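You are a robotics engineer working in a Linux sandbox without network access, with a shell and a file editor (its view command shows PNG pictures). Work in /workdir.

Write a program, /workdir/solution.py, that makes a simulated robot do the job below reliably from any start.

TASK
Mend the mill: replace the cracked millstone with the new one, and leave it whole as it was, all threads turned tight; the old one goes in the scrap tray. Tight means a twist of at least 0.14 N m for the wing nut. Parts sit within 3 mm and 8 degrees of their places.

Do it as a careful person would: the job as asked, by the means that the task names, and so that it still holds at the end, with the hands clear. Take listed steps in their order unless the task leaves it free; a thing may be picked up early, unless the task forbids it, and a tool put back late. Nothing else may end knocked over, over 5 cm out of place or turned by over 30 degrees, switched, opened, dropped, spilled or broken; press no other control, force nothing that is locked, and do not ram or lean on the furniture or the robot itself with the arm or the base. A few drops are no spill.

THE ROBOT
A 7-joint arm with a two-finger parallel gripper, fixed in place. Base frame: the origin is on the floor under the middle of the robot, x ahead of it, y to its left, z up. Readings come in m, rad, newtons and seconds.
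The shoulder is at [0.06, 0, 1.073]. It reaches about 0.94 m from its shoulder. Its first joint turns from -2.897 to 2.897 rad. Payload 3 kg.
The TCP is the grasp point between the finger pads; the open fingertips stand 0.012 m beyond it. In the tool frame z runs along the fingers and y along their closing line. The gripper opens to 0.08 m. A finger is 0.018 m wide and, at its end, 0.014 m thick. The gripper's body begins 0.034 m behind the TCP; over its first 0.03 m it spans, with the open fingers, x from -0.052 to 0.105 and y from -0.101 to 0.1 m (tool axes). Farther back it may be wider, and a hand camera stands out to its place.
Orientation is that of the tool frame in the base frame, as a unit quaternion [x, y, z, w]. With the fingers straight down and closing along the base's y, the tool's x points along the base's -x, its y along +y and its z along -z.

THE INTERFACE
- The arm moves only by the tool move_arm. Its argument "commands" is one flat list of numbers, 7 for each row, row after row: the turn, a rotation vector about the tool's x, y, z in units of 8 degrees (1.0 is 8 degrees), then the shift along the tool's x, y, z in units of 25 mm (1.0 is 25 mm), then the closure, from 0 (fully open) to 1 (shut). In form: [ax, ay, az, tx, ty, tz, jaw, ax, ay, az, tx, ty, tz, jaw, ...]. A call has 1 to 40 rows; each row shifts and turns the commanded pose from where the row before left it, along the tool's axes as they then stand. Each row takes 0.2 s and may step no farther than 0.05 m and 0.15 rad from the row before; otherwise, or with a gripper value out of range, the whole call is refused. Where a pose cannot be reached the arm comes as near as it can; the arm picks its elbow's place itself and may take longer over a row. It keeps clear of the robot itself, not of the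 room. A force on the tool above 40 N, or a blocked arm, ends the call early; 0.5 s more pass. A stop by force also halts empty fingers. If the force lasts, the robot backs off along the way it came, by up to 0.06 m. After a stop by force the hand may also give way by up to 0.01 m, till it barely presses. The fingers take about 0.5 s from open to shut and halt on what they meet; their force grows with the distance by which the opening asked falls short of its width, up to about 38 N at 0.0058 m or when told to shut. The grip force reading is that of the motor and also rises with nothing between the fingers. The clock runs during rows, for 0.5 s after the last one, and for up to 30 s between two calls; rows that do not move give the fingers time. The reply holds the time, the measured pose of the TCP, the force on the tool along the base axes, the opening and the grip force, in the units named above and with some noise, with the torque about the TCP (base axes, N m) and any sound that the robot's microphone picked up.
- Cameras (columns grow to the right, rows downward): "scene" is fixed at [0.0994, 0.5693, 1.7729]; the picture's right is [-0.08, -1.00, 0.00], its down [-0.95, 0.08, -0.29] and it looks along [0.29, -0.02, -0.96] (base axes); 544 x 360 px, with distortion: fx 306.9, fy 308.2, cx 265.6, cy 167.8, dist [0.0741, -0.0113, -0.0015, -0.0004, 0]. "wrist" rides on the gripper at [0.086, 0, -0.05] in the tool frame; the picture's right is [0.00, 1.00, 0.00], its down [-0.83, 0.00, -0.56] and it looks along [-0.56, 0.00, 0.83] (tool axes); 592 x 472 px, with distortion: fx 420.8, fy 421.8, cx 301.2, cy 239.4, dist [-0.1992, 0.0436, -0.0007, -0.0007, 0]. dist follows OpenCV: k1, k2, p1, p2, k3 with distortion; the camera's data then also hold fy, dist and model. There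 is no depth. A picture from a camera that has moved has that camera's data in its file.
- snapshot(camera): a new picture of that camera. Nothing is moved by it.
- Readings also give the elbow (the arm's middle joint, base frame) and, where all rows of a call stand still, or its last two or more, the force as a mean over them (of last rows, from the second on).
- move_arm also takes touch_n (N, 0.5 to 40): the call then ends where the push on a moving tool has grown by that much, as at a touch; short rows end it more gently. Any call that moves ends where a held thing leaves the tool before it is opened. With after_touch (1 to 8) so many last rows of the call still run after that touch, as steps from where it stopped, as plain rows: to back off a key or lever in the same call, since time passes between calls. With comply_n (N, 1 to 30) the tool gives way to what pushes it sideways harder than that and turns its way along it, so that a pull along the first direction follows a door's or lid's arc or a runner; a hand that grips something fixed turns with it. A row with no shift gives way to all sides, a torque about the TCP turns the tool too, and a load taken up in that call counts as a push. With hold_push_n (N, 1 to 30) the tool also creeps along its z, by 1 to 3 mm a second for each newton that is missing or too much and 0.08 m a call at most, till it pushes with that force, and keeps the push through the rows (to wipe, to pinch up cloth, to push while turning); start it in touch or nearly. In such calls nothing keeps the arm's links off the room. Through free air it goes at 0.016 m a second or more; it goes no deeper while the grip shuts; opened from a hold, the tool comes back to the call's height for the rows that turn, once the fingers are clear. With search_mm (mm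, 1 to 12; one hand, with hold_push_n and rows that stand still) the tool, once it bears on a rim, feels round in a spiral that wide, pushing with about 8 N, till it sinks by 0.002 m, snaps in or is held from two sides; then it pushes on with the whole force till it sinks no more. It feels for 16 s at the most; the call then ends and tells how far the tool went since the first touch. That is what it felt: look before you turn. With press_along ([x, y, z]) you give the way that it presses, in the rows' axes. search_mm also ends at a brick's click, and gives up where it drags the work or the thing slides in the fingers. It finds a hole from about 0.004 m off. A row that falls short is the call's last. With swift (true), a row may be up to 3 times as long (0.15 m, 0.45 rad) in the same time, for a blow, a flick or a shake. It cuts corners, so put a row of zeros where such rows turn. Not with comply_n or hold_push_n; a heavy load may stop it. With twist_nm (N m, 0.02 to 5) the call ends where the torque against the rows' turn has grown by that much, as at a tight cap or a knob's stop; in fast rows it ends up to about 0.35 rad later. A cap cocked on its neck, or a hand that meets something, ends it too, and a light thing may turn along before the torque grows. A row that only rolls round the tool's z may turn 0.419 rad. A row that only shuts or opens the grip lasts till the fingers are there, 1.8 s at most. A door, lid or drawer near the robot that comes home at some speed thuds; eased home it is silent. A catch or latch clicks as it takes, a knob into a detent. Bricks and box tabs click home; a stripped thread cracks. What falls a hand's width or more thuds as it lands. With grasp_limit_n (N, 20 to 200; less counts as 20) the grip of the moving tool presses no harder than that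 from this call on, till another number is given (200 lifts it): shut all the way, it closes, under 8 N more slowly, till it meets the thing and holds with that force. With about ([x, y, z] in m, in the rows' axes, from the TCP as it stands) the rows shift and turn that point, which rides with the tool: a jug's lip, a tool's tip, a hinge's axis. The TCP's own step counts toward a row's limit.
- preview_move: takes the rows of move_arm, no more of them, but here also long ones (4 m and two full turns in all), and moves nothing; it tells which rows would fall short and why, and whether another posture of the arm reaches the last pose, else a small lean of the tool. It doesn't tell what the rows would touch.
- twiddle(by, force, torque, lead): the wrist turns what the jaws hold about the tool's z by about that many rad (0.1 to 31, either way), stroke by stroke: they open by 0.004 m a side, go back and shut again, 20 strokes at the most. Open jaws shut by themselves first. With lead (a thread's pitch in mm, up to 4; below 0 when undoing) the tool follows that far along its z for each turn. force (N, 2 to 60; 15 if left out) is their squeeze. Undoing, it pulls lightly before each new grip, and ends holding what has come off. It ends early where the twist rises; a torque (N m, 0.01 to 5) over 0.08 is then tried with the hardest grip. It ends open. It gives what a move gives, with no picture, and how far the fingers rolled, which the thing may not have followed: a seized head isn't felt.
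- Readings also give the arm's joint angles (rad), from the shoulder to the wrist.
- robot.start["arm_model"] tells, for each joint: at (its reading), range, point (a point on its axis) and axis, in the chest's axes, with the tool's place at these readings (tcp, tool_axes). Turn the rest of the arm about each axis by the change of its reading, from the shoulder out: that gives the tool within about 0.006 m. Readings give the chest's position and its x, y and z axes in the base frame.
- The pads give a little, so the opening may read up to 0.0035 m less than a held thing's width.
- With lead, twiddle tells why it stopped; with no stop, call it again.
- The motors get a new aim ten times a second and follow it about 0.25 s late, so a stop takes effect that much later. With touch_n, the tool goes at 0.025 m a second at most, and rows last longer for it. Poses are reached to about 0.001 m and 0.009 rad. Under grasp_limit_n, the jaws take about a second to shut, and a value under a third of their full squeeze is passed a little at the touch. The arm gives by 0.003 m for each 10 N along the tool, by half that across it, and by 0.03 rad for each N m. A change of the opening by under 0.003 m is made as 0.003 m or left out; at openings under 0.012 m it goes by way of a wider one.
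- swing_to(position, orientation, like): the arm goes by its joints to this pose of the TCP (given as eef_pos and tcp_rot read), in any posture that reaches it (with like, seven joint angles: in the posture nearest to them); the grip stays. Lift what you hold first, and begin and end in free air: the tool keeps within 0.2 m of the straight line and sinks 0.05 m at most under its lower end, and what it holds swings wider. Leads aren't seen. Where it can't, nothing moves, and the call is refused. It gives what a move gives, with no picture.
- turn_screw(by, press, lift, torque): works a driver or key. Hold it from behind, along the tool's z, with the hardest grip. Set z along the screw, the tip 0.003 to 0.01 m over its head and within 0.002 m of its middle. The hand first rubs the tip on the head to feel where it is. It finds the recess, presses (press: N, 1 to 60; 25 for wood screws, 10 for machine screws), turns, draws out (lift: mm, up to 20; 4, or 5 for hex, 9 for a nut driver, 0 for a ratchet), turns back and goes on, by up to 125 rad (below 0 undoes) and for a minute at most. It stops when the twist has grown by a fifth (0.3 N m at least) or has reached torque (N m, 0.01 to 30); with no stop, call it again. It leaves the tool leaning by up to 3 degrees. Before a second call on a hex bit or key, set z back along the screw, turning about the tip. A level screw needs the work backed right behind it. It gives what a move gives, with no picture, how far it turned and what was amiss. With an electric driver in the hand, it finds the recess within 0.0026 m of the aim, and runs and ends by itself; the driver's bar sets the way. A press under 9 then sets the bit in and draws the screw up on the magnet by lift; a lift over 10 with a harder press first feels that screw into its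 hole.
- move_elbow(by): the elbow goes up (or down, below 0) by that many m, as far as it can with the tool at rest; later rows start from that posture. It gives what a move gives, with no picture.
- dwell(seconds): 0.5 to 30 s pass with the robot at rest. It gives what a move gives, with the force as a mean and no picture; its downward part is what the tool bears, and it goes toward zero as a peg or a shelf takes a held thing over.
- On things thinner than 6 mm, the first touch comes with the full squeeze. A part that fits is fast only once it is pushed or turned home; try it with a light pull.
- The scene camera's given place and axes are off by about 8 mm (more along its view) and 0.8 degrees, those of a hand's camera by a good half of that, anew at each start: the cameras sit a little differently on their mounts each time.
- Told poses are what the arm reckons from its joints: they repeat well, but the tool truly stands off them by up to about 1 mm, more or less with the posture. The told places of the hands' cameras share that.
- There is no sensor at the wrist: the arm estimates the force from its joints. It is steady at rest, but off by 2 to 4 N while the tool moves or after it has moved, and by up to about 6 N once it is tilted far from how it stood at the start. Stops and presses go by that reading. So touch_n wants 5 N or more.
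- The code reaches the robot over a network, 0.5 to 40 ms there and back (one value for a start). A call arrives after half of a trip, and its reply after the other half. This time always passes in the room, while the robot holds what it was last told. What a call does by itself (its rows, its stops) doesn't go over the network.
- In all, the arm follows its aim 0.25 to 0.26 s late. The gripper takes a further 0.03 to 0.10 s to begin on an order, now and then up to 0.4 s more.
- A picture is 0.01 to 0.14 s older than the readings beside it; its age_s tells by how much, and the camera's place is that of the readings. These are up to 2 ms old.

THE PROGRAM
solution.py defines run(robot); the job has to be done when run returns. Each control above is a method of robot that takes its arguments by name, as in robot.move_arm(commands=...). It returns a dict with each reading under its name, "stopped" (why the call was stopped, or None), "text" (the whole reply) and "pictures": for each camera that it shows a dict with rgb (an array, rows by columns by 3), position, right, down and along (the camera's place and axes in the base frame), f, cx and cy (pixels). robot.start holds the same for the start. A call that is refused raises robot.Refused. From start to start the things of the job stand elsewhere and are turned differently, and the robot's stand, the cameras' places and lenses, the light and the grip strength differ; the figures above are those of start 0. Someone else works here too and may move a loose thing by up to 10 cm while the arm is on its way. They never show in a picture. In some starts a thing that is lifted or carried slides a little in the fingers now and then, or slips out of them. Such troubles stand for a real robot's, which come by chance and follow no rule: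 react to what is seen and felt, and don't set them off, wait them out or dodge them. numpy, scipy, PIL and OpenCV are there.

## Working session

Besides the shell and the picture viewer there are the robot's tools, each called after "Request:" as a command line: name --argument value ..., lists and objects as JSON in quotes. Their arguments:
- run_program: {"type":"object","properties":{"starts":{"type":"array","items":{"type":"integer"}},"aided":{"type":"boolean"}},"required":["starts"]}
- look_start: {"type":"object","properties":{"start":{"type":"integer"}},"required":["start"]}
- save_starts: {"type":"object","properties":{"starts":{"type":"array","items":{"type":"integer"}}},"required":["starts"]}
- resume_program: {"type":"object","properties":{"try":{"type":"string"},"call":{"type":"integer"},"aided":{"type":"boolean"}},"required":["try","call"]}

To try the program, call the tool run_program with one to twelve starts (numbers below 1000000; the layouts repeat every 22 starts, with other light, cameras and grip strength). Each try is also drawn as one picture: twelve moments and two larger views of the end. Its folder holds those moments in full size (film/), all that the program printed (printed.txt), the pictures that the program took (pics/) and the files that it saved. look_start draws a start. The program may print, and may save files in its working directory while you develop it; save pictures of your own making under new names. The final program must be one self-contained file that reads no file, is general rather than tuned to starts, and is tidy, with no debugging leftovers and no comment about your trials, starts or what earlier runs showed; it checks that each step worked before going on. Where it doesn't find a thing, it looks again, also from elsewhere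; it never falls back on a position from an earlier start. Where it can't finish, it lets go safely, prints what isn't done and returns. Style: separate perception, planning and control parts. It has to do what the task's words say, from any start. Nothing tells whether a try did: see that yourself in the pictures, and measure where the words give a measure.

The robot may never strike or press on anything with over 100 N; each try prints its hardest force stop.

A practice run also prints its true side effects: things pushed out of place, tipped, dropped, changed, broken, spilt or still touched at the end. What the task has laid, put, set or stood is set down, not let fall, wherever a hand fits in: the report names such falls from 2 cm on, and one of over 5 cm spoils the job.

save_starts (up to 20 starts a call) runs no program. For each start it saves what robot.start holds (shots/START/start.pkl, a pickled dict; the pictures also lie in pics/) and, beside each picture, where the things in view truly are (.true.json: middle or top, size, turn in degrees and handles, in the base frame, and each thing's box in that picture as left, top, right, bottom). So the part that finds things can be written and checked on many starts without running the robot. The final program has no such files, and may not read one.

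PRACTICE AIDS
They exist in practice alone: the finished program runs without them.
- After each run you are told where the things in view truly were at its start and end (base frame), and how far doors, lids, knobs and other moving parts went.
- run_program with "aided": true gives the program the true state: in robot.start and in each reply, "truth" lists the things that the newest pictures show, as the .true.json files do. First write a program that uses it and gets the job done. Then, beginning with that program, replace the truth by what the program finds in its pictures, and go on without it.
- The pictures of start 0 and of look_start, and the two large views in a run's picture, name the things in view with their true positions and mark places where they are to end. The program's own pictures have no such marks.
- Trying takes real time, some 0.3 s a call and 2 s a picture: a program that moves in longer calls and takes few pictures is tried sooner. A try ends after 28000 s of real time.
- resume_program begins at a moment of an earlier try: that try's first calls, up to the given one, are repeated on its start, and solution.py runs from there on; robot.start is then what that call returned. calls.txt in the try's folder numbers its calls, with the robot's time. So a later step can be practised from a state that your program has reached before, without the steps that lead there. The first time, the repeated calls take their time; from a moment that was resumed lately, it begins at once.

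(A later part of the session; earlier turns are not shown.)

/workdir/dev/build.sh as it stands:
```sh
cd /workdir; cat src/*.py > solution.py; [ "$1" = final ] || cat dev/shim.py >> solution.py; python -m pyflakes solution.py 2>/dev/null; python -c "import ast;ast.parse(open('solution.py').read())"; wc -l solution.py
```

```bash
cd /workdir && ls && wc -l src/*.py && bash dev/build.sh && wc -l solution.py && cat src/10_geometry.py src/20_shape.py src/25_parts.py
```

```text
dev
pics
runs
shots
solution.py
src
start0
  110 src/10_geometry.py
  100 src/20_shape.py
  230 src/25_parts.py
  263 src/30_view.py
   75 src/35_find.py
  114 src/38_eyes.py
   63 src/40_kinematics.py
  163 src/45_planner.py
   57 src/50_arm.py
  207 src/60_handler.py
   93 src/65_nut.py
  129 src/70_job.py
 1604 total
1685 solution.py
1685 solution.py
"""Mend the seed mill: take it apart, scrap the cracked stone and rebuild it with the new one."""
import collections
import functools
import itertools

import cv2
import numpy as np
from scipy.spatial import ConvexHull
from scipy.spatial.transform import Rotation

rad = np.radians
UP = np.array([0.0, 0.0, 1.0])

TABLE = 0.74            # height of the table top; heights on the mill count from it
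SPINDLE_TIP = 0.150
THREAD_TOP = 0.144      # the nut's underside stands this high where its thread takes
PITCH = 0.00125
CRANK_LEAD = rad(6)     # the nut drags the crank back by about this much as it gets tight
OPEN = 0.08             # the gripper's widest opening
LEANS = rad([-33, 52])   # between these the hand's body stays clear of the table
SHOULDER = np.array([0.06, 0.0, 0.0])


class Setback(Exception):
    """Something did not go as planned; the step looks again and starts over."""


# ---------------------------------------------------------------- geometry

def turn(vector):
    return Rotation.from_rotvec(vector).as_matrix()


def turn_vector(matrix):
    return Rotation.from_matrix(matrix).as_rotvec()


def frame(position=(0, 0, 0), axes=np.eye(3)):
    pose = np.eye(4)
    pose[:3, :3], pose[:3, 3] = axes, position
    return pose


def tool_pose(reading):
    return frame(reading['eef_pos'], Rotation.from_quat(reading['tcp_rot']).as_matrix())


def upright(position, yaw):
    return frame(position, turn(UP * yaw))


def invert(pose):
    return frame(-pose[:3, :3].T @ pose[:3, 3], pose[:3, :3].T)


def carry(pose, points):
    return np.asarray(points) @ pose[:3, :3].T + pose[:3, 3]


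def shifted(pose, shift):
    return frame(pose[:3, 3] + shift, pose[:3, :3])


def turned(pose, vector, centre):
    """The pose after a turn about a point, both given in the base frame."""
    return frame(centre, turn(vector)) @ frame(-np.asarray(centre)) @ pose


def yaw_of(pose):
    return np.arctan2(pose[1, 0], pose[0, 0])


def tilt_of(pose):
    return np.arccos(np.clip(pose[2, 2], -1, 1))


def wrap(angle, period=2 * np.pi):
    return (angle + period / 2) % period - period / 2


def bearing(point):
    return np.arctan2(point[..., 1] - SHOULDER[1], point[..., 0] - SHOULDER[0])


def heading(angle):
    return np.stack([np.cos(angle), np.sin(angle), np.zeros_like(angle, dtype=float)], -1)


def length(vector):
    return np.linalg.norm(vector, axis=-1)


def apart(first, second):
    """The level distance between points."""
    return length((first - second)[..., :2])


def pose_error(pose, guess):
    return np.r_[pose[:3, 3] - guess[:3, 3], turn_vector(pose[:3, :3] @ guess[:3, :3].T)]


def hand(yaw, lean=0.0):
    """Tool axes with x toward yaw and the fingers down; a lean tips them toward yaw."""
    return turn(UP * yaw) @ np.diag([1.0, -1.0, -1.0]) @ turn([0, lean, 0])


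def nudged(pose, change):
    return frame(pose[:3, 3] + change[:3], turn(change[3:]) @ pose[:3, :3])


# ---------------------------------------------------------------- shapes of the things

class Shape:
    """A rigid thing as the edges that a picture shows of it and the convex solids that fill it.

    Edges run anticlockwise seen from above; their sign says whether the inner side is the
    brighter (1) or the darker (-1) one, or that this is unknown (0).
    """

    def __init__(self, spacing):
        self.spacing = spacing
        self.marks = np.zeros((0, 7))
        self.cones = []
        self.solids = []

    def line(self, start, end, sign=0):
        start, end = np.array(start, float), np.array(end, float)
        count = max(2, int(length(end - start) / self.spacing))
        points = start + np.outer((np.arange(count) + 0.5) / count, end - start)
        self._mark(points, np.tile((end - start) / length(end - start), (count, 1)), sign)

    def loop(self, corners, sign=0):
        for start, end in zip(corners, np.roll(corners, -1, 0)):
            self.line(start, end, sign)

    def ring(self, radius, z, sign=0, centre=(0, 0)):
        count = max(12, int(2 * np.pi * radius / self.spacing))
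        angles = np.arange(count) * 2 * np.pi / count
        self._mark(radius * heading(angles) + [*centre, z], heading(angles + np.pi / 2), sign)

    def cone(self, low_radius, low, high_radius, high, centre=(0, 0), outline=True):
        around = heading(np.arange(24) * np.pi / 12)
        self.solid(np.vstack([low_radius * around + [*centre, low], high_radius * around + [*centre, high]]))
        if outline:
            self.cones.append((low_radius, low, high_radius, high, np.array([*centre, 0.0])))

    def block(self, low, high):
        self.solid(np.array(list(itertools.product(*zip(low, high)))))

    def solid(self, corners):
        planes = np.unique(np.round(ConvexHull(corners).equations, 6), axis=0)
        self.solids.append((corners, planes))

    def add(self, other, z):
        """Take in another shape that stands z higher."""
        self.marks = np.vstack([self.marks, other.marks + np.eye(7)[2] * z])
        self.cones += [(first, low + z, second, high + z, centre) for first, low, second, high, centre in other.cones]
        for corners, _ in other.solids:
            self.solid(corners + z * UP)

    def _mark(self, points, tangents, sign):
        self.marks = np.vstack([self.marks, np.column_stack([points, tangents, np.full(len(points), sign)])])

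    def edges(self, eye):
        """Edge samples (point, tangent, sign), with the outlines of round parts as seen from eye."""
        marks = [self.marks]
        for low_radius, low, high_radius, high, centre in self.cones:
            away = eye - centre
            radius = low_radius + (high_radius - low_radius) * (away[2] - low) / (high - low)
            if abs(radius) >= length(away[:2]):
                continue
            count = max(2, int((high - low) / self.spacing))
            for side in (-1, 1):
                out = heading(np.arctan2(away[1], away[0]) + side * np.arccos(radius / length(away[:2])))
                run = (high_radius - low_radius) * out + (high - low) * UP
                points = centre + low_radius * out + low * UP + np.outer((np.arange(count) + 0.5) / count, run)
                marks.append(np.column_stack([points, np.tile([*run / length(run), 0], (count, 1))]))
        return np.vstack(marks)

    def hides(self, points, eye, margin):
        """Which points lie behind the solids, grown by margin; all in the shape's own frame."""
        hidden = np.zeros(len(points), bool)
        for _, planes in self.solids:
            start = points @ planes[:, :3].T + planes[:, 3] - margin
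            rate = (eye - points) @ planes[:, :3].T + 1e-12
            crossing = -start / rate
            enter = np.where(rate < 0, crossing, 0).max(1).clip(0)
            leave = np.where(rate > 0, crossing, 1).min(1).clip(None, 1)
            hidden |= enter < leave
        return hidden

    def distance(self, points):
        """A lower bound of each point's distance from the solids, below zero inside them."""
        return np.min([(points @ planes[:, :3].T + planes[:, 3]).max(-1) for _, planes in self.solids], 0)

    def corners(self):
        return np.vstack([corners for corners, _ in self.solids])

    def skin(self, spacing):
        """Points spread over the solids' faces."""
        shares = np.array([(a, b, 30 - a - b) for a in range(31) for b in range(31 - a)]) / 30
        points = np.vstack([shares @ corners[face] for corners, _ in self.solids
                            for face in ConvexHull(corners).simplices])
        return points[np.unique(np.round(points / spacing), axis=0, return_index=True)[1]]


def rectangle(half_x, half_y, z):
    return np.array([[half_x, half_y, z], [-half_x, half_y, z], [-half_x, -half_y, z], [half_x, -half_y, z]])


def foot_shape():
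    shape = Shape(0.004)
    shape.block([-0.0997, -0.0746, 0], [0.0997, 0.0746, 0.016])
    shape.loop(rectangle(0.0997, 0.0746, 0.0155), 1)
    shape.cone(0.0578, 0.022, 0.024, 0.040, outline=False)
    shape.ring(0.0578, 0.022, -1)
    shape.cone(0.044, 0.058, 0.0488, 0.0735, outline=False)
    shape.ring(0.0488, 0.0735)
    shape.ring(0.0457, 0.0735, -1)
    shape.cone(0.021, 0.030, 0.021, 0.082, outline=False)
    shape.ring(0.021, 0.082, 1)
    shape.cone(0.004, 0.087, 0.004, SPINDLE_TIP - 0.001)
    shape.ring(0.003, SPINDLE_TIP, 1)
    return shape


def stone_shape(grooved):
    shape = Shape(0.002)
    shape.cone(0.0288, 0, 0.0288, 0.02)
    shape.ring(0.0288, 0)
    shape.ring(0.0288, 0.02)
    if grooved:
        for angle in rad(np.arange(-1.7, 358, 20)):
            for y, sign in ((0.0066, 1), (0.0055, -1)):
                shape.line(*carry(upright(0.02 * UP, angle), [[0.0075, y, 0], [0.026, y, 0]]), sign)
    return shape


def runner_shape():
    shape = Shape(0.002)
    shape.cone(0.029, 0, 0.029, 0.022)
    shape.cone(0.009, 0.022, 0.009, 0.028, outline=False)
    shape.ring(0.029, 0)
    shape.ring(0.029, 0.026)
    shape.ring(0.0261, 0.026, -1)
    for angle in rad(np.arange(0, 360, 60)):
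        shape.ring(0.0044, 0.0218, -1, 0.0174 * heading(angle)[:2])
    return shape


def crank_shape():
    shape, knob = Shape(0.0015), (0.0857, 0)
    shape.cone(0.014, 0, 0.014, 0.0118)
    shape.ring(0.014, 0)
    shape.ring(0.014, 0.0118)
    shape.ring(0.0058, 0.0118)
    shape.block([0, -0.007, 0.0075], [0.093, 0.007, 0.0115])
    for y, z in itertools.product((-0.007, 0.007), (0.0077, 0.0113)):
        shape.line([0.014, y, z], [0.08, y, z])
    shape.ring(0.0055, 0, centre=knob)
    shape.cone(0.0055, 0, 0.0055, 0.0075, knob)
    shape.cone(0.0065, 0.0115, 0.0117, 0.021, knob)
    shape.cone(0.0117, 0.021, 0.0117, 0.044, knob)
    shape.cone(0.0117, 0.044, 0.008, 0.048, knob, outline=False)
    return shape


def nut_shape():
    shape = Shape(0.0012)
    shape.cone(0.009, 0, 0.009, 0.012)
    shape.ring(0.009, 0)
    shape.ring(0.009, 0.012)
    shape.ring(0.0049, 0.012, -1)
    wing = 0.001 * np.array([[7.2, 12], [10.8, 22], [13.5, 24.2], [18.4, 23.6], [20.6, 21], [20.4, 12], [18, 9], [9, 4.5]])
    for side in (-1, 1):
        faces = [np.array([[side * x, y, z] for x, z in wing]) for y in (-0.00195, 0.00195)]
        shape.solid(np.vstack(faces))
        for face in faces:
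            for start, end in zip(face, face[1:]):
                shape.line(start, end)
    return shape


def tray_shape():
    shape = Shape(0.005)
    shape.block([-0.075, -0.06, 0], [0.075, 0.06, 0.004])
    for side in (-1, 1):
        shape.block([side * 0.072, -0.06, 0], [side * 0.075, 0.06, 0.025])
        shape.block([-0.075, side * 0.057, 0], [0.075, side * 0.06, 0.025])
    shape.loop(rectangle(0.0746, 0.0596, 0.0246), 1)
    shape.loop(rectangle(0.0722, 0.0572, 0.0249), -1)
    shape.loop(rectangle(0.0746, 0.0596, 0.001))
    return shape


def leaflet_shape():
    """The sheet leans back from the middle of its lower edge, toward y."""
    shape = Shape(0.008)
    sheet = np.array([[-0.211, 0, 0.002], [0.211, 0, 0.002], [0.211, 0.15, 0.265], [-0.211, 0.15, 0.265]])
    shape.solid(np.vstack([sheet, [[-0.211, 0.19, 0], [0.211, 0.19, 0]]]))
    shape.loop(sheet)
    return shape


@functools.lru_cache(maxsize=None)
def finger_shape(gap):
    shape = Shape(0.002)
    for side in (-1, 1):
        tip = [[x, side * (gap / 2 + y), z] for x in (-0.009, 0.009) for y in (0, 0.0145) for z in (-0.005, 0.011)]
        root = [[x, side * (gap / 2 + y), -0.034] for x in (-0.011, 0.011) for y in (0.010, 0.032)]
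        shape.solid(np.array(tip))
        shape.solid(np.array(tip[::2] + root))
    return shape


def palm_shape():
    shape = Shape(0.01)
    shape.solid(np.vstack([rectangle(0.022, 0.102, -0.034), rectangle(0.032, 0.104, -0.06), rectangle(0.032, 0.104, -0.1)]))
    shape.cone(0.052, -0.2, 0.052, -0.046)
    camera = (0.03, -0.04), (0.07, -0.04), (0.106, -0.059), (0.106, -0.09), (0.03, -0.09)
    shape.solid(np.array([[x, y, z] for x, z in camera for y in (-0.022, 0.022)]))
    return shape


Grasp = collections.namedtuple('Grasp', 'tool opening width cost', defaults=[0.0])


class Thing:
    """Something on the table: what is known of its kind, and its pose when it was last seen.

    colour is the one by which it is spotted; that colour covers about area (m^2) around spot.
    symmetry is the turn about its axis after which it looks the same; lying lists how it can rest
    when it has fallen over, as a roll about its x axis after a turn about its own axis (degrees).
    """

    def __init__(self, name, shape, colour, area, spot, symmetry, lying=()):
        self.name, self.shape, self.colour, self.area = name, shape, colour, area
        self.spot, self.symmetry = np.array(spot, float), rad(symmetry)
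        self.rests = [self.resting(frame(axes=turn([roll, 0, 0]) @ turn(UP * spin)), 0)
                      for roll, spin in rad([(0, 0), *lying])]
        self.pose, self.seen = np.eye(4), False

    @property
    def position(self):
        return self.pose[:3, 3]

    @property
    def middle(self):
        return carry(self.pose, self.spot)

    def resting(self, pose, floor):
        """The pose, raised or lowered till the thing's lowest point is at the floor's height."""
        return shifted(pose, UP * (floor - carry(pose, self.shape.corners())[:, 2].min()))


class Part(Thing):
    """A thing that goes on the spindle, at the height seat; its grasps are given in its own frame.

    grasps serve while it stands. When it has fallen, the fingers close along its x axis at the
    place and with the width of the grasp crosswise, so that leaning the hand rights it.
    play lists turns (vectors, in degrees) that it may take between the shut fingers.
    """

    def __init__(self, name, seat, grasps, crosswise, *looks, play=np.zeros((1, 3)), **more):
        super().__init__(name, *looks, **more)
        self.seat, self.grasps, self.crosswise, self.play = seat, grasps, crosswise, rad(play)

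    @property
    def fallen(self):
        return tilt_of(self.pose) > rad(25)


class World:
    """All things of the job, and which part the hand holds at which pose in the tool's frame."""

    def __init__(self):
        by_rim = [Grasp(frame(0.016 * UP, hand(yaw, rad(45))), OPEN, 0.0575) for yaw in rad(np.arange(0, 360, 10))]
        by_arm = [Grasp(frame([0.047, 0, 0.0145], hand(np.pi, -lean)), 0.036, 0.0132, 2 * lean) for lean in rad([0, 13, 26])]
        by_hub = [Grasp(frame(0.016 * UP, hand(yaw)), 0.06, 0.0168) for yaw in (0, np.pi)]
        by_knob = Grasp(frame([0.0857, 0, 0.0325]), 0.04, 0.0225)
        by_wings = Grasp(frame(0.0165 * UP), 0.056, 0.039)
        self.mill = Thing('mill', foot_shape(), 'tan', 0.03, [0, 0, 0.016], 180)
        self.tray = Thing('scrap tray', tray_shape(), 'yellow', 0.02, [0, 0, 0.015], 180)
        self.leaflet = Thing('leaflet', leaflet_shape(), 'white', 0.13, [0, 0, 0], 360)
        self.old = Part('cracked stone', 0.082, by_rim, by_rim[0], stone_shape(False), 'grey', 0.003, [0, 0, 0.01], 10,
                        lying=[(90, 0)])
        self.new = Part('new stone', 0.082, by_rim, by_rim[0], stone_shape(True), 'white', 0.003, [0, 0, 0.012], 20,
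                        lying=[(90, 0), (90, 10), (180, 0)])
        self.runner = Part('runner', 0.102, by_rim, by_rim[0], runner_shape(), 'grey', 0.003, [0, 0, 0.014], 60,
                           lying=[(90, 0), (90, 20), (90, 40), (180, 0)])
        self.crank = Part('crank', 0.124, by_arm, by_knob, crank_shape(), 'white', 0.0016, [0.03, 0, 0.01], 360,
                          lying=[(-90, -1.5), (90, 1.5)], play=np.outer([-9, -4, 0, 4, 9], [0, 1, 0]))
        self.nut = Part('wing nut', 0.136, by_hub, by_wings, nut_shape(), 'yellow', 0.0006, [0, 0, 0.012], 180,
                        lying=[(90, 0), (90, -18), (90, 18), (120, 0), (180, 0)], play=np.outer(range(-24, 25, 8), UP))
        self.stack = [self.old, self.runner, self.crank, self.nut]
        self.parts = [self.new, *self.stack]
        self.held, self.grip = None, None

    def whole_mill(self):
        """The mill as one thing, with its stack of parts on it."""
        shape = foot_shape()
        for part in self.stack:
            shape.add(part.shape, part.seat)
        return Thing('mill', shape, self.mill.colour, self.mill.area, self.mill.spot, 360)

    def standing(self):
        return [thing for thing in (self.mill, self.tray, self.leaflet, *self.parts)
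                if thing.seen and thing is not self.held]

    def bodies(self, *without):
        return [(thing.shape, thing.pose) for thing in self.standing() if thing not in without]

    def on_spindle(self, height, yaw):
        return upright(self.mill.position + height * UP, yaw)

    def height(self, part):
        """How high a part's underside stands on the spindle."""
        return part.position[2] - self.mill.position[2]

    def mounted(self):
        """The parts that are on the spindle, or were when last seen."""
        return [part for part in self.parts if part is not self.held
                and apart(part.position, self.mill.position) < 0.008 and part.position[2] > TABLE + 0.07]

    def scrapped(self):
        return self.floor(self.old.middle, self.old) == TABLE + 0.004 and self.old.middle[2] < TABLE + 0.04

    def floor(self, point, thing):
        """The height of what bears a thing at this point: the mill's board, the tray or the table."""
        for bearer, half_size, height in ((self.mill, [0.1, 0.075], 0.016), (self.tray, [0.075, 0.06], 0.004)):
            if thing in self.parts and bearer.seen and np.all(abs(carry(invert(bearer.pose), point)[:2]) < half_size):
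                return TABLE + height
        return TABLE


def drooping(pose, angle):
    """The pose of the crank once it has tipped over the rim of the runner's boss by this angle."""
    return turned(pose, angle * pose[:3, 1], carry(pose, [0.013, 0, 0.006]))
```

```bash
cd /workdir && cat src/30_view.py src/35_find.py src/38_eyes.py
```

```text
# ---------------------------------------------------------------- perception

def camera_pose(picture):
    axes = np.column_stack([picture['right'], picture['down'], picture['along']])
    return frame(picture['position'], turn(turn_vector(axes)))


def chroma(rgb):
    logs = np.log(rgb.astype(np.float32) + 6)
    return logs[..., [0, 2]] - logs[..., [1]]


def commonest_chroma(rgb):
    values = chroma(cv2.blur(rgb, (5, 5)))[::3, ::3].reshape(-1, 2)
    counts, first, second = np.histogram2d(*values.T, bins=60, range=[[-1.5, 1.5]] * 2)
    row, column = np.unravel_index(cv2.blur(counts, (3, 3)).argmax(), counts.shape)
    return np.array([first[row], second[column]]) + 0.025


class Mount:
    """How the hand camera sits on the tool: as told, and the correction found by calibration."""

    def __init__(self, told):
        self.told = told
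        self.correction = np.eye(4)


class View:
    """One picture of the hand camera, with its colours scaled so that the table is (1, 1, 1)."""

    def __init__(self, picture, mount, table_chroma, gap):
        self.mount = mount
        self.told = camera_pose(picture)
        self.tool = self.told @ invert(mount.told)
        self.fingers = finger_shape(round(gap, 3))
        self.focal = np.array([picture['f'], picture['fy']])
        self.centre = np.array([picture['cx'], picture['cy']])
        self.lens = np.array(picture['dist'], float)
        rgb = np.asarray(picture['rgb'])
        self.size = np.array(rgb.shape[1::-1])
        smooth = cv2.GaussianBlur(rgb, (0, 0), 1.2)
        alike = length(chroma(smooth) - table_chroma) < 0.2
        table = np.median(smooth[alike] if alike.sum() > 500 else smooth.reshape(-1, 3), axis=0)
        self.image = cv2.GaussianBlur(rgb.astype(np.float32), (0, 0), 0.6) * np.float32(1 / table[1])
        self.colour = (smooth / table).astype(np.float32)
        self._gradients = {}

    @property
    def camera(self):
        return self.told @ self.mount.correction

    @property
    def eye(self):
        return self.camera[:3, 3]

    def gradients(self, step):
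        """The colour's change across and down the picture, over about step pixels."""
        if step not in self._gradients:
            smooth = cv2.GaussianBlur(self.image, (0, 0), 0.55 * step)
            self._gradients[step] = [cv2.Sobel(smooth, -1, *order, scale=step / 8) for order in ((1, 0), (0, 1))]
        return self._gradients[step]

    def project(self, points):
        """Pixels of base-frame points; those far outside the picture get a place off it."""
        local = carry(invert(self.camera), points)
        depth = np.maximum(local[..., 2], 1e-3)
        x, y = np.clip(local[..., 0] / depth, -1.2, 1.2), np.clip(local[..., 1] / depth, -1.2, 1.2)
        k1, k2, p1, p2, k3 = self.lens
        square = x * x + y * y
        scale = 1 + square * (k1 + square * (k2 + square * k3))
        bent = np.stack([x * scale + 2 * p1 * x * y + p2 * (square + 2 * x * x),
                         y * scale + p1 * (square + 2 * y * y) + 2 * p2 * x * y], -1)
        return bent * self.focal + self.centre

    def on_level(self, pixels, z):
        """Where the rays through these pixels meet the level plane at height z."""
        matrix = np.array([[self.focal[0], 0, self.centre[0]], [0, self.focal[1], self.centre[1]], [0, 0, 1]])
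        flat = cv2.undistortPoints(np.array(pixels, float).reshape(-1, 1, 2), matrix, self.lens)[:, 0]
        rays = np.column_stack([flat, np.ones(len(flat))]) @ self.camera[:3, :3].T
        return self.eye + rays * ((z - self.eye[2]) / np.minimum(rays[:, 2], -1e-3))[:, None]

    def mask(self, colour):
        """The pixels of a colour, judged against that of the table."""
        red, green, blue = np.moveaxis(self.colour + 0.04, -1, 0)
        warm, cold = red / green, blue / green
        return {'table': (warm < 1.22) & (np.abs(cold - 1) < 0.2),
                'tan': (warm > 1.6) & (warm < 2.6) & (cold > 0.5) & (cold < 0.82),
                'yellow': (warm < 2.4) & (cold < 0.56),
                'grey': (warm > 1.25) & (warm < 1.9) & (cold > 0.8),
                'white': (warm > 1.25) & (warm < 1.9) & (cold > 0.76) & (green > 0.75)}[colour]

    def silhouette(self, solids):
        """The pixels that convex solids take up; each is given by its corners in the base frame."""
        cover = np.zeros(self.size[::-1], np.uint8)
        for corners in solids:
            points = corners[:, None] + (corners - corners[:, None]) * np.linspace(0, 0.5, 4)[:, None, None, None]
            points = points[(points - self.eye) @ self.camera[:3, 2] > 0.01]
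            if len(points):
                cv2.fillConvexPoly(cover, cv2.convexHull(self.project(points).astype(np.int32)), 1)
        return cover

    def covered(self, bodies):
        """The pixels on or near the fingers and these bodies, but for flat ones that can bear a thing."""
        solids = [carry(pose, corners) for shape, pose in [(self.fingers, self.tool), *bodies] for corners, _ in shape.solids]
        cover = self.silhouette(corners for corners in solids if corners[:, 2].max() > TABLE + 0.018)
        return cv2.dilate(cover, np.ones((9, 9))) > 0

    def filled(self, shape, pose):
        """The share of a shape's silhouette that shows neither the table nor the fingers."""
        cover = self.silhouette(carry(pose, corners) for corners, _ in shape.solids) > 0
        return (cover & ~self.mask('table') & ~self.covered([])).sum() / max(cover.sum(), 1)

    def shows(self, mask, points):
        """Which points lie in the picture on the pixels of a mask."""
        pixels = self.project(points)
        inside = self.inside(pixels)
        columns, rows = (pixels * inside[..., None]).round().astype(int).T
        return inside & mask[rows, columns].T

    def inside(self, pixels, border=3):
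        return np.all((pixels > border) & (pixels < self.size - 1 - border), -1)

    def sees(self, points, others=()):
        """Which points lie in the picture and behind neither the fingers nor the other things."""
        seen = self.inside(self.project(points))
        for shape, pose in [(self.fingers, self.tool), *others]:
            back = invert(pose)
            seen[seen] = ~shape.hides(carry(back, points[seen]), carry(back, self.eye), 0.001)
        return seen

    def edges(self, shape, pose, others=()):
        """The visible edge samples of a shape at a pose, in the shape's frame."""
        eye = carry(invert(pose), self.eye)
        marks = shape.edges(eye)
        marks = marks[~shape.hides(marks[:, :3], eye, -0.0005)]
        return marks[self.sees(carry(pose, marks[:, :3]), others)]

    def normals(self, points, tangents):
        """Pixels of edge samples and the unit steps across the edges toward their inner sides."""
        pixels = self.project(points)
        run = self.project(points + 1e-4 * tangents) - pixels
        return pixels, run[..., ::-1] * [1, -1] / (length(run)[..., None] + 1e-9)


def sample(image, pixels):
    pixels = np.asarray(pixels, np.float32)
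    return cv2.remap(image, pixels[..., 0], pixels[..., 1], cv2.INTER_LINEAR, borderMode=cv2.BORDER_REPLICATE)


def contrast(change, signs):
    """How strongly colour steps (last axis) speak for edges of the given signs."""
    return np.where(signs == 0, length(change) / np.sqrt(3), (signs * change.mean(-1)).clip(0))


def match_edges(view, shape, pose, reach, others=()):
    """For each visible edge sample, the step in pixels to the likeliest picture edge within reach.

    Returns the points, the steps, how a point's motion changes its step, and the edges' strengths.
    """
    marks = view.edges(shape, pose, others)
    points = carry(pose, marks[:, :3])
    if len(marks) == 0:
        return points, np.zeros(0), np.zeros((0, 3)), np.zeros(0)
    pixels, normals = view.normals(points, marks[:, 3:6] @ pose[:3, :3].T)
    steps = np.arange(-np.ceil(reach) - 2, np.ceil(reach) + 2.1, 0.5)
    across = pixels[:, None] + steps[:, None] * normals[:, None]
    along = normals[:, None, ::-1] * [1, -1]
    profile = sum(sample(view.image, across + side * along) for side in (-1, 0, 1)) / 3
    strength = contrast(profile[:, 3:] - profile[:, :-3], marks[:, 6:])
    steps = (steps[3:] + steps[:-3])[1:-1] / 2
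    before, here, after = strength[:, :-2], strength[:, 1:-1], strength[:, 2:]
    merit = np.sqrt(here) * np.exp(-(steps / reach) ** 2) * ((here >= before) & (here > after))
    best = np.arange(len(marks)), merit.argmax(1)
    bend = np.minimum(before[best] - 2 * here[best] + after[best], -1e-6)
    offsets = steps[best[1]] + (0.25 * (before[best] - after[best]) / bend).clip(-0.5, 0.5)
    slopes = np.column_stack([((view.project(points + 1e-5 * axis) - pixels) * normals).sum(1) / 1e-5
                              for axis in np.eye(3)])
    return points, offsets, slopes, np.where(merit[best] > 0, (here[best] - 0.015) / 0.04, 0).clip(0, 1)


def edge_weights(offsets, strengths, reach):
    return strengths / (1 + (offsets / (0.35 * reach)) ** 2) ** 2


Sighting = collections.namedtuple('Sighting', 'pose quality evidence information', defaults=(0.0, -np.inf, None))
LIKELY, SURE = 0.52, 0.72     # qualities of a sighting


def fit(view, shape, guess, spread, others=(), start=None, reaches=(5, 4, 3, 2, 2)):
    """The pose near guess whose edges lie best on the picture's; its quality is the share that do.

    Its evidence also grows with their number, so that a pose gains nothing by hiding them.
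    spread tells how far the pose may differ: shifts along and turns about the base axes.
    """
    pose, prior = guess if start is None else start, 1 / np.square(spread)
    for reach in reaches:
        points, offsets, slopes, strengths = match_edges(view, shape, pose, reach, others)
        if len(points) < 20:
            return Sighting(pose)
        rates = np.hstack([slopes, np.cross(points - pose[:3, 3], slopes)])
        change = np.zeros(6)
        for _ in range(3):
            weighted = rates.T * edge_weights(offsets - rates @ change, strengths, reach) * 4 / reach ** 2
            information = weighted @ rates + np.diag(prior)
            change = np.linalg.solve(information, weighted @ offsets - prior * pose_error(pose, guess))
        pose = nudged(pose, change)
    quality = float(np.mean(strengths * (np.abs(offsets - rates @ change) < 1.2)))
    return Sighting(pose, quality, (quality - 0.35) * np.sqrt(len(points)), information)


def slide(view, shape, pose, spread, others):
    """Slide a shape's outline over the picture; returns (score, pose) for the places where it matches."""
    marks = view.edges(shape, pose, others)
    if len(marks) < 20:
        return []
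    weight = np.sqrt(len(marks))
    marks = marks[np.linspace(0, len(marks) - 1, min(len(marks), 240)).astype(int)]
    points = carry(pose, marks[:, :3])
    pixels, normals = view.normals(points, marks[:, 3:6] @ pose[:3, :3].T)
    middle = points.mean(0)
    rates = (view.project(middle + 1e-4 * np.eye(3)) - view.project(middle)).T / 1e-4 * spread[:3]
    radius = 2.5 * np.linalg.norm(rates, 2)
    step = int(np.clip(radius / 14, 2, 4))
    axis = np.arange(-(radius // step) - 1, radius // step + 2) * step
    grid = np.stack(np.meshgrid(axis, axis), -1).reshape(-1, 2)
    across, down = (sample(gradient, pixels + grid[:, None]) for gradient in view.gradients(step))
    strength = contrast(across * normals[:, :1] + down * normals[:, 1:], marks[:, 6])
    scores = (weight * (strength / (strength + 0.08) - 0.2).mean(1)).astype(np.float32)
    peaks = np.flatnonzero(scores >= cv2.dilate(scores.reshape(len(axis), -1), np.ones((3, 3))).ravel())
    back = np.linalg.pinv(rates) * np.array(spread[:3])[:, None]
    return [(scores[peak], shifted(pose, back @ grid[peak])) for peak in peaks[np.argsort(-scores[peaks])[:3]]]


def locate(view, shape, guesses, spread, others=(), tries=4):
    """The best sighting of a shape that lies within spread of one of the guessed poses."""
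    best, starts = Sighting(guesses[0]), zip(guesses, guesses)
    for _ in range(2):
        places = [(score, place, guess) for start, guess in starts
                  for score, place in slide(view, shape, start, spread, others)]
        starts = []
        for _, place, guess in sorted(places, key=lambda entry: -entry[0])[:tries]:
            seen = fit(view, shape, guess, spread, others, place)
            if seen.evidence > best.evidence:
                best, starts = seen, [(seen.pose, guess)]
    return best


def calibrate(mount, sightings, guess):
    """Correct the camera's mount so that sightings (view, seen) of one thing agree; returns its pose."""
    information = np.diag(1 / np.square([0.05, 0.05, 0.001, 0.001, 0.001, 1] + [0.005, 0.005, 0.008] + [0.01] * 3))
    pull = -information @ np.r_[np.zeros(6), pose_error(mount.correction, np.eye(4))]
    for view, seen in sightings:
        axes = view.told[:3, :3]
        lever = np.cross(axes.T, seen.pose[:3, 3] - view.eye).T
        rates = np.hstack([np.eye(6), -np.block([[axes, lever], [np.zeros((3, 3)), axes]])])
        weight = np.linalg.inv(np.linalg.inv(seen.information) + np.diag(np.square([0.0003] * 3 + [0.002] * 3)))
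        information += rates.T @ weight @ rates
        pull += rates.T @ weight @ pose_error(seen.pose, guess)
    change = np.linalg.solve(information, pull)
    mount.correction = nudged(mount.correction, change[6:])
    return nudged(guess, change[:6])


def spot(view, thing, bodies):
    """Places of patches that have the thing's colour and about its size, the likeliest first."""
    mask = (view.mask(thing.colour) & ~view.covered(bodies)).astype(np.uint8)
    mask = cv2.morphologyEx(cv2.morphologyEx(mask, cv2.MORPH_OPEN, np.ones((3, 3))), cv2.MORPH_CLOSE, np.ones((5, 5)))
    ground = view.mask('table') | view.mask('tan') | view.mask('yellow')
    height = TABLE + thing.spot[2]
    found = []
    for outline in cv2.findContours(mask, cv2.RETR_EXTERNAL, cv2.CHAIN_APPROX_NONE)[0]:
        if len(outline) < 12:
            continue
        moments = cv2.moments(cv2.convexHull(view.on_level(outline[:, 0], height)[:, :2].astype(np.float32)))
        if not thing.area / 5 < moments['m00'] < thing.area * 5:
            continue
        place = np.array([moments['m10'] / moments['m00'], moments['m01'] / moments['m00'], height])
        patch = cv2.fillConvexPoly(np.zeros_like(mask), cv2.convexHull(outline), 1)
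        around = cv2.dilate(patch, np.ones((19, 19))) > cv2.dilate(patch, np.ones((11, 11)))
        if around.any() and ground[around].mean() > 0.35 and apart(place, SHOULDER) < 1.0:
            found.append((abs(np.log(moments['m00'] / thing.area)) - ground[around].mean(), place))
    return [place for _, place in sorted(found, key=lambda entry: entry[0])]


def recognise(view, thing, place, floor, bodies):
    """The best sighting of a thing that rests somehow on a level floor, at a place from spot."""
    sightings, off = [], 0.004 + 0.06 * np.sqrt(thing.area)
    for rest in thing.rests:
        guesses, level = [], abs(rest[2, 2]) > 0.9
        for yaw in np.arange(0, (thing.symmetry if level else 2 * np.pi) - 1e-6, rad(10)):
            pose = upright(floor * UP, yaw) @ rest
            middle = carry(pose, thing.spot)
            guesses.append(shifted(pose, view.on_level(view.project(place), middle[2])[0] - middle))
        tilt = 0.01 if level else 0.03
        sightings.append(locate(view, thing.shape, guesses, [off, off, 0.001, tilt, tilt, 0.15], bodies, 6))
        if sightings[0].quality > SURE:
            break
    return max((seen._replace(quality=seen.quality * min(1, view.filled(thing.shape, seen.pose) / 0.6))
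                for seen in sightings), key=lambda seen: seen.quality)


class Ground:
    """A map of the table top: where the views show it bare, and where they show something else."""

    CELL = 0.006

    def __init__(self, views, bodies):
        self.points = self._grid(1.2) + TABLE * UP
        self.bare, self.taken = np.zeros((2, *self.points.shape[:2]), bool)
        for view in views:
            table = view.mask('table')
            self.bare |= view.shows(table & ~view.covered([]), self.points)
            self.taken |= view.shows(~table & ~view.covered(bodies), self.points)
        self.taken &= ~self.bare
        self.room = self.CELL * cv2.distanceTransform(cv2.medianBlur(self.bare.astype(np.uint8), 3), cv2.DIST_L2, 5)

    def _grid(self, half_size):
        axis = np.arange(-(half_size // self.CELL), half_size // self.CELL + 1) * self.CELL
        return np.stack([*np.meshgrid(axis, axis), np.zeros((len(axis), len(axis)))], -1)

    def block(self, point):
        """Note that something now lies near this point."""
        self.room = np.minimum(self.room, apart(self.points, point) - 0.06)

    def notch(self, half_width):
        """Where a board of this width stands across the view: (how well it fits, its lower edge's pose)."""
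        evidence = self.bare.astype(np.float32) - self.taken
        places = []
        for yaw in rad(np.arange(0, 360, 2)):
            x, y, _ = np.moveaxis(self._grid(half_width + 0.05) @ turn(UP * yaw), -1, 0)
            front, back = (-0.03 < y) & (y < 0), (0 < y) & (y < 0.03)
            within, beside = np.abs(x) < half_width, np.abs(np.abs(x) - half_width - 0.02) < 0.02
            pattern = 1.0 * (within & front) - (within & back) + 4.0 * (beside & back)
            scores = cv2.filter2D(evidence, -1, pattern / np.abs(pattern).sum())
            places.append((scores.max(), upright(self.points.reshape(-1, 3)[scores.argmax()], yaw)))
        return max(places, key=lambda place: place[0])


class Eyes:
    """Takes pictures with the hand camera and keeps the world's poses up to date from them."""

    def __init__(self, robot, world):
        self.robot, self.world = robot, world
        self.mount = Mount(invert(tool_pose(robot.start)) @ camera_pose(robot.start['pictures']['wrist']))
        self.table_chroma = None

    def scene_bearing(self):
        """The direction in which the fixed camera looks at the table."""
        position, along = camera_pose(self.robot.start['pictures']['scene'])[:3, [3, 2]].T
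        return bearing(position + along * (TABLE - position[2]) / along[2])

    def look(self, gap):
        picture = self.robot.snapshot(camera='wrist')['pictures']['wrist']
        if self.table_chroma is None:
            self.table_chroma = commonest_chroma(np.asarray(picture['rgb']))
        view = View(picture, self.mount, self.table_chroma, gap)
        if self.world.held:
            self.world.held.pose = view.tool @ self.world.grip
        return view

    def others(self, thing):
        """All that can hide the thing, a part in the hand included."""
        held = self.world.held
        return self.world.bodies(thing) + ([(held.shape, held.pose)] if held not in (None, thing) else [])

    def accept(self, thing, seen):
        """Take a good enough sighting as the thing's pose; the mill takes its parts along."""
        if seen.quality < LIKELY:
            return False
        if thing is self.world.mill:
            for part in self.world.mounted():
                part.pose = seen.pose @ invert(thing.pose) @ part.pose
        thing.pose, thing.seen = seen.pose, True
        return True

    def calibrate(self, views, whole):
        """Correct the camera's mount from views of the whole mill, and place the mill and its parts."""
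        for size in (0.009, 0.005, 0.002, 0.001):
            sightings = [(view, locate(view, whole.shape, [whole.pose], [size] * 3 + [3 * size] * 3)) for view in views]
            sightings = [(view, seen) for view, seen in sightings if seen.quality >= LIKELY]
            if len(sightings) < 3:
                raise Setback('the mill is not where it was first seen')
            whole.pose = calibrate(self.mount, sightings, whole.pose)
        if sum(length(seen.pose[:3, 3] - whole.position) < 0.002 for _, seen in sightings) < len(views):
            raise Setback('the views of the mill do not agree')
        mill = self.world.mill
        mill.pose, mill.seen = upright(whole.position, yaw_of(whole.pose)), True
        for part in self.world.stack:
            part.pose, part.seen = self.world.on_spindle(part.seat, yaw_of(mill.pose)), True

    def pick_out(self, views, thing):
        """Look for a thing wherever the views show the table; a sighting in full view counts most."""
        others, best, best_score = self.others(thing), Sighting(thing.pose), 0
        for view in views:
            for place in spot(view, thing, others)[:3]:
                if best_score < SURE:
                    seen = recognise(view, thing, place, self.world.floor(place, thing), others)
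                    score = seen.quality * view.inside(view.project(carry(seen.pose, thing.shape.corners()))).mean()
                    if score > best_score:
                        best, best_score = seen, score
        if thing is self.world.mill and abs(wrap(yaw_of(best.pose) - yaw_of(thing.pose))) > np.pi / 2:
            best = best._replace(pose=best.pose @ upright(0 * UP, np.pi))
        return self.accept(thing, best)

    def follow(self, view, thing):
        """Refine the pose of a thing that should still be about where it was; tells whether it is."""
        turns = np.linspace(-1, 1, 11) * min(0.45 * thing.symmetry, rad(20))
        if thing in self.world.mounted():
            heights = {self.world.height(thing), thing.seat}
            turns = np.arange(0, np.pi, rad(10)) if thing is self.world.nut else turns
            return self._on_spindle(view, thing, heights, yaw_of(thing.pose) + turns)
        guesses = [turned(thing.pose, angle * UP, thing.position) for angle in turns]
        steady = thing is self.world.mill
        spread = [0.002, 0.002, 1e-4, 1e-4, 1e-4, 0.02] if steady else [0.004, 0.004, 0.0005, 0.005, 0.005, 0.1]
        return self.accept(thing, locate(view, thing.shape, guesses, spread, self.others(thing)))

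    def _on_spindle(self, view, part, heights, yaws):
        guesses = [self.world.on_spindle(height, yaw) for height in heights for yaw in yaws]
        tilt = 0.005
        if part is self.world.crank:
            guesses, tilt = [drooping(guess, angle) for guess in guesses for angle in rad([1, 6, 12])], 0.04
        spread = [0.001, 0.001, 0.003, tilt, tilt, 0.1]
        return self.accept(part, locate(view, part.shape, guesses, spread, self.others(part), 8))

    def search(self, view, thing):
        """Look for a missing thing: on the spindle if it was near it, and on all that lies below."""
        world = self.world
        if thing in world.parts and apart(thing.position, world.mill.position) < 0.05:
            if not self.follow(view, world.mill):
                self.pick_out([view], world.mill)
            heights = np.arange(thing.seat, SPINDLE_TIP, 0.006)[:3]
            if self._on_spindle(view, thing, heights, np.arange(0, thing.symmetry, rad(8))):
                return True
        return self.pick_out([view], thing)

    def measure_grip(self, view, grasp):
        """Find how the held part sits in the fingers; tells whether it could be seen there."""
        part = self.world.held
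        meant = view.tool @ invert(grasp.tool)
        guesses = [part.pose] + [shifted(turned(meant, meant[:3, :3] @ play, view.tool[:3, 3]), -slid * UP)
                                 for play in part.play for slid in (0, 0.004, 0.008, 0.013, 0.018)]
        seen = locate(view, part.shape, guesses, [0.002, 0.002, 0.002, 0.04, 0.04, 0.1], self.others(part), 8)
        if self.accept(part, seen):
            self.world.grip = invert(view.tool) @ part.pose
        return seen.quality >= LIKELY

    def is_bare(self, view, point):
        """Whether nothing but the table shows around a point on it."""
        around = point + np.vstack([radius * heading(np.arange(24) * np.pi / 12) for radius in (0.02, 0.04, 0.06)])
        return view.shows(~view.mask('table') & ~view.covered(self.others(None)), around).mean() < 0.1
```

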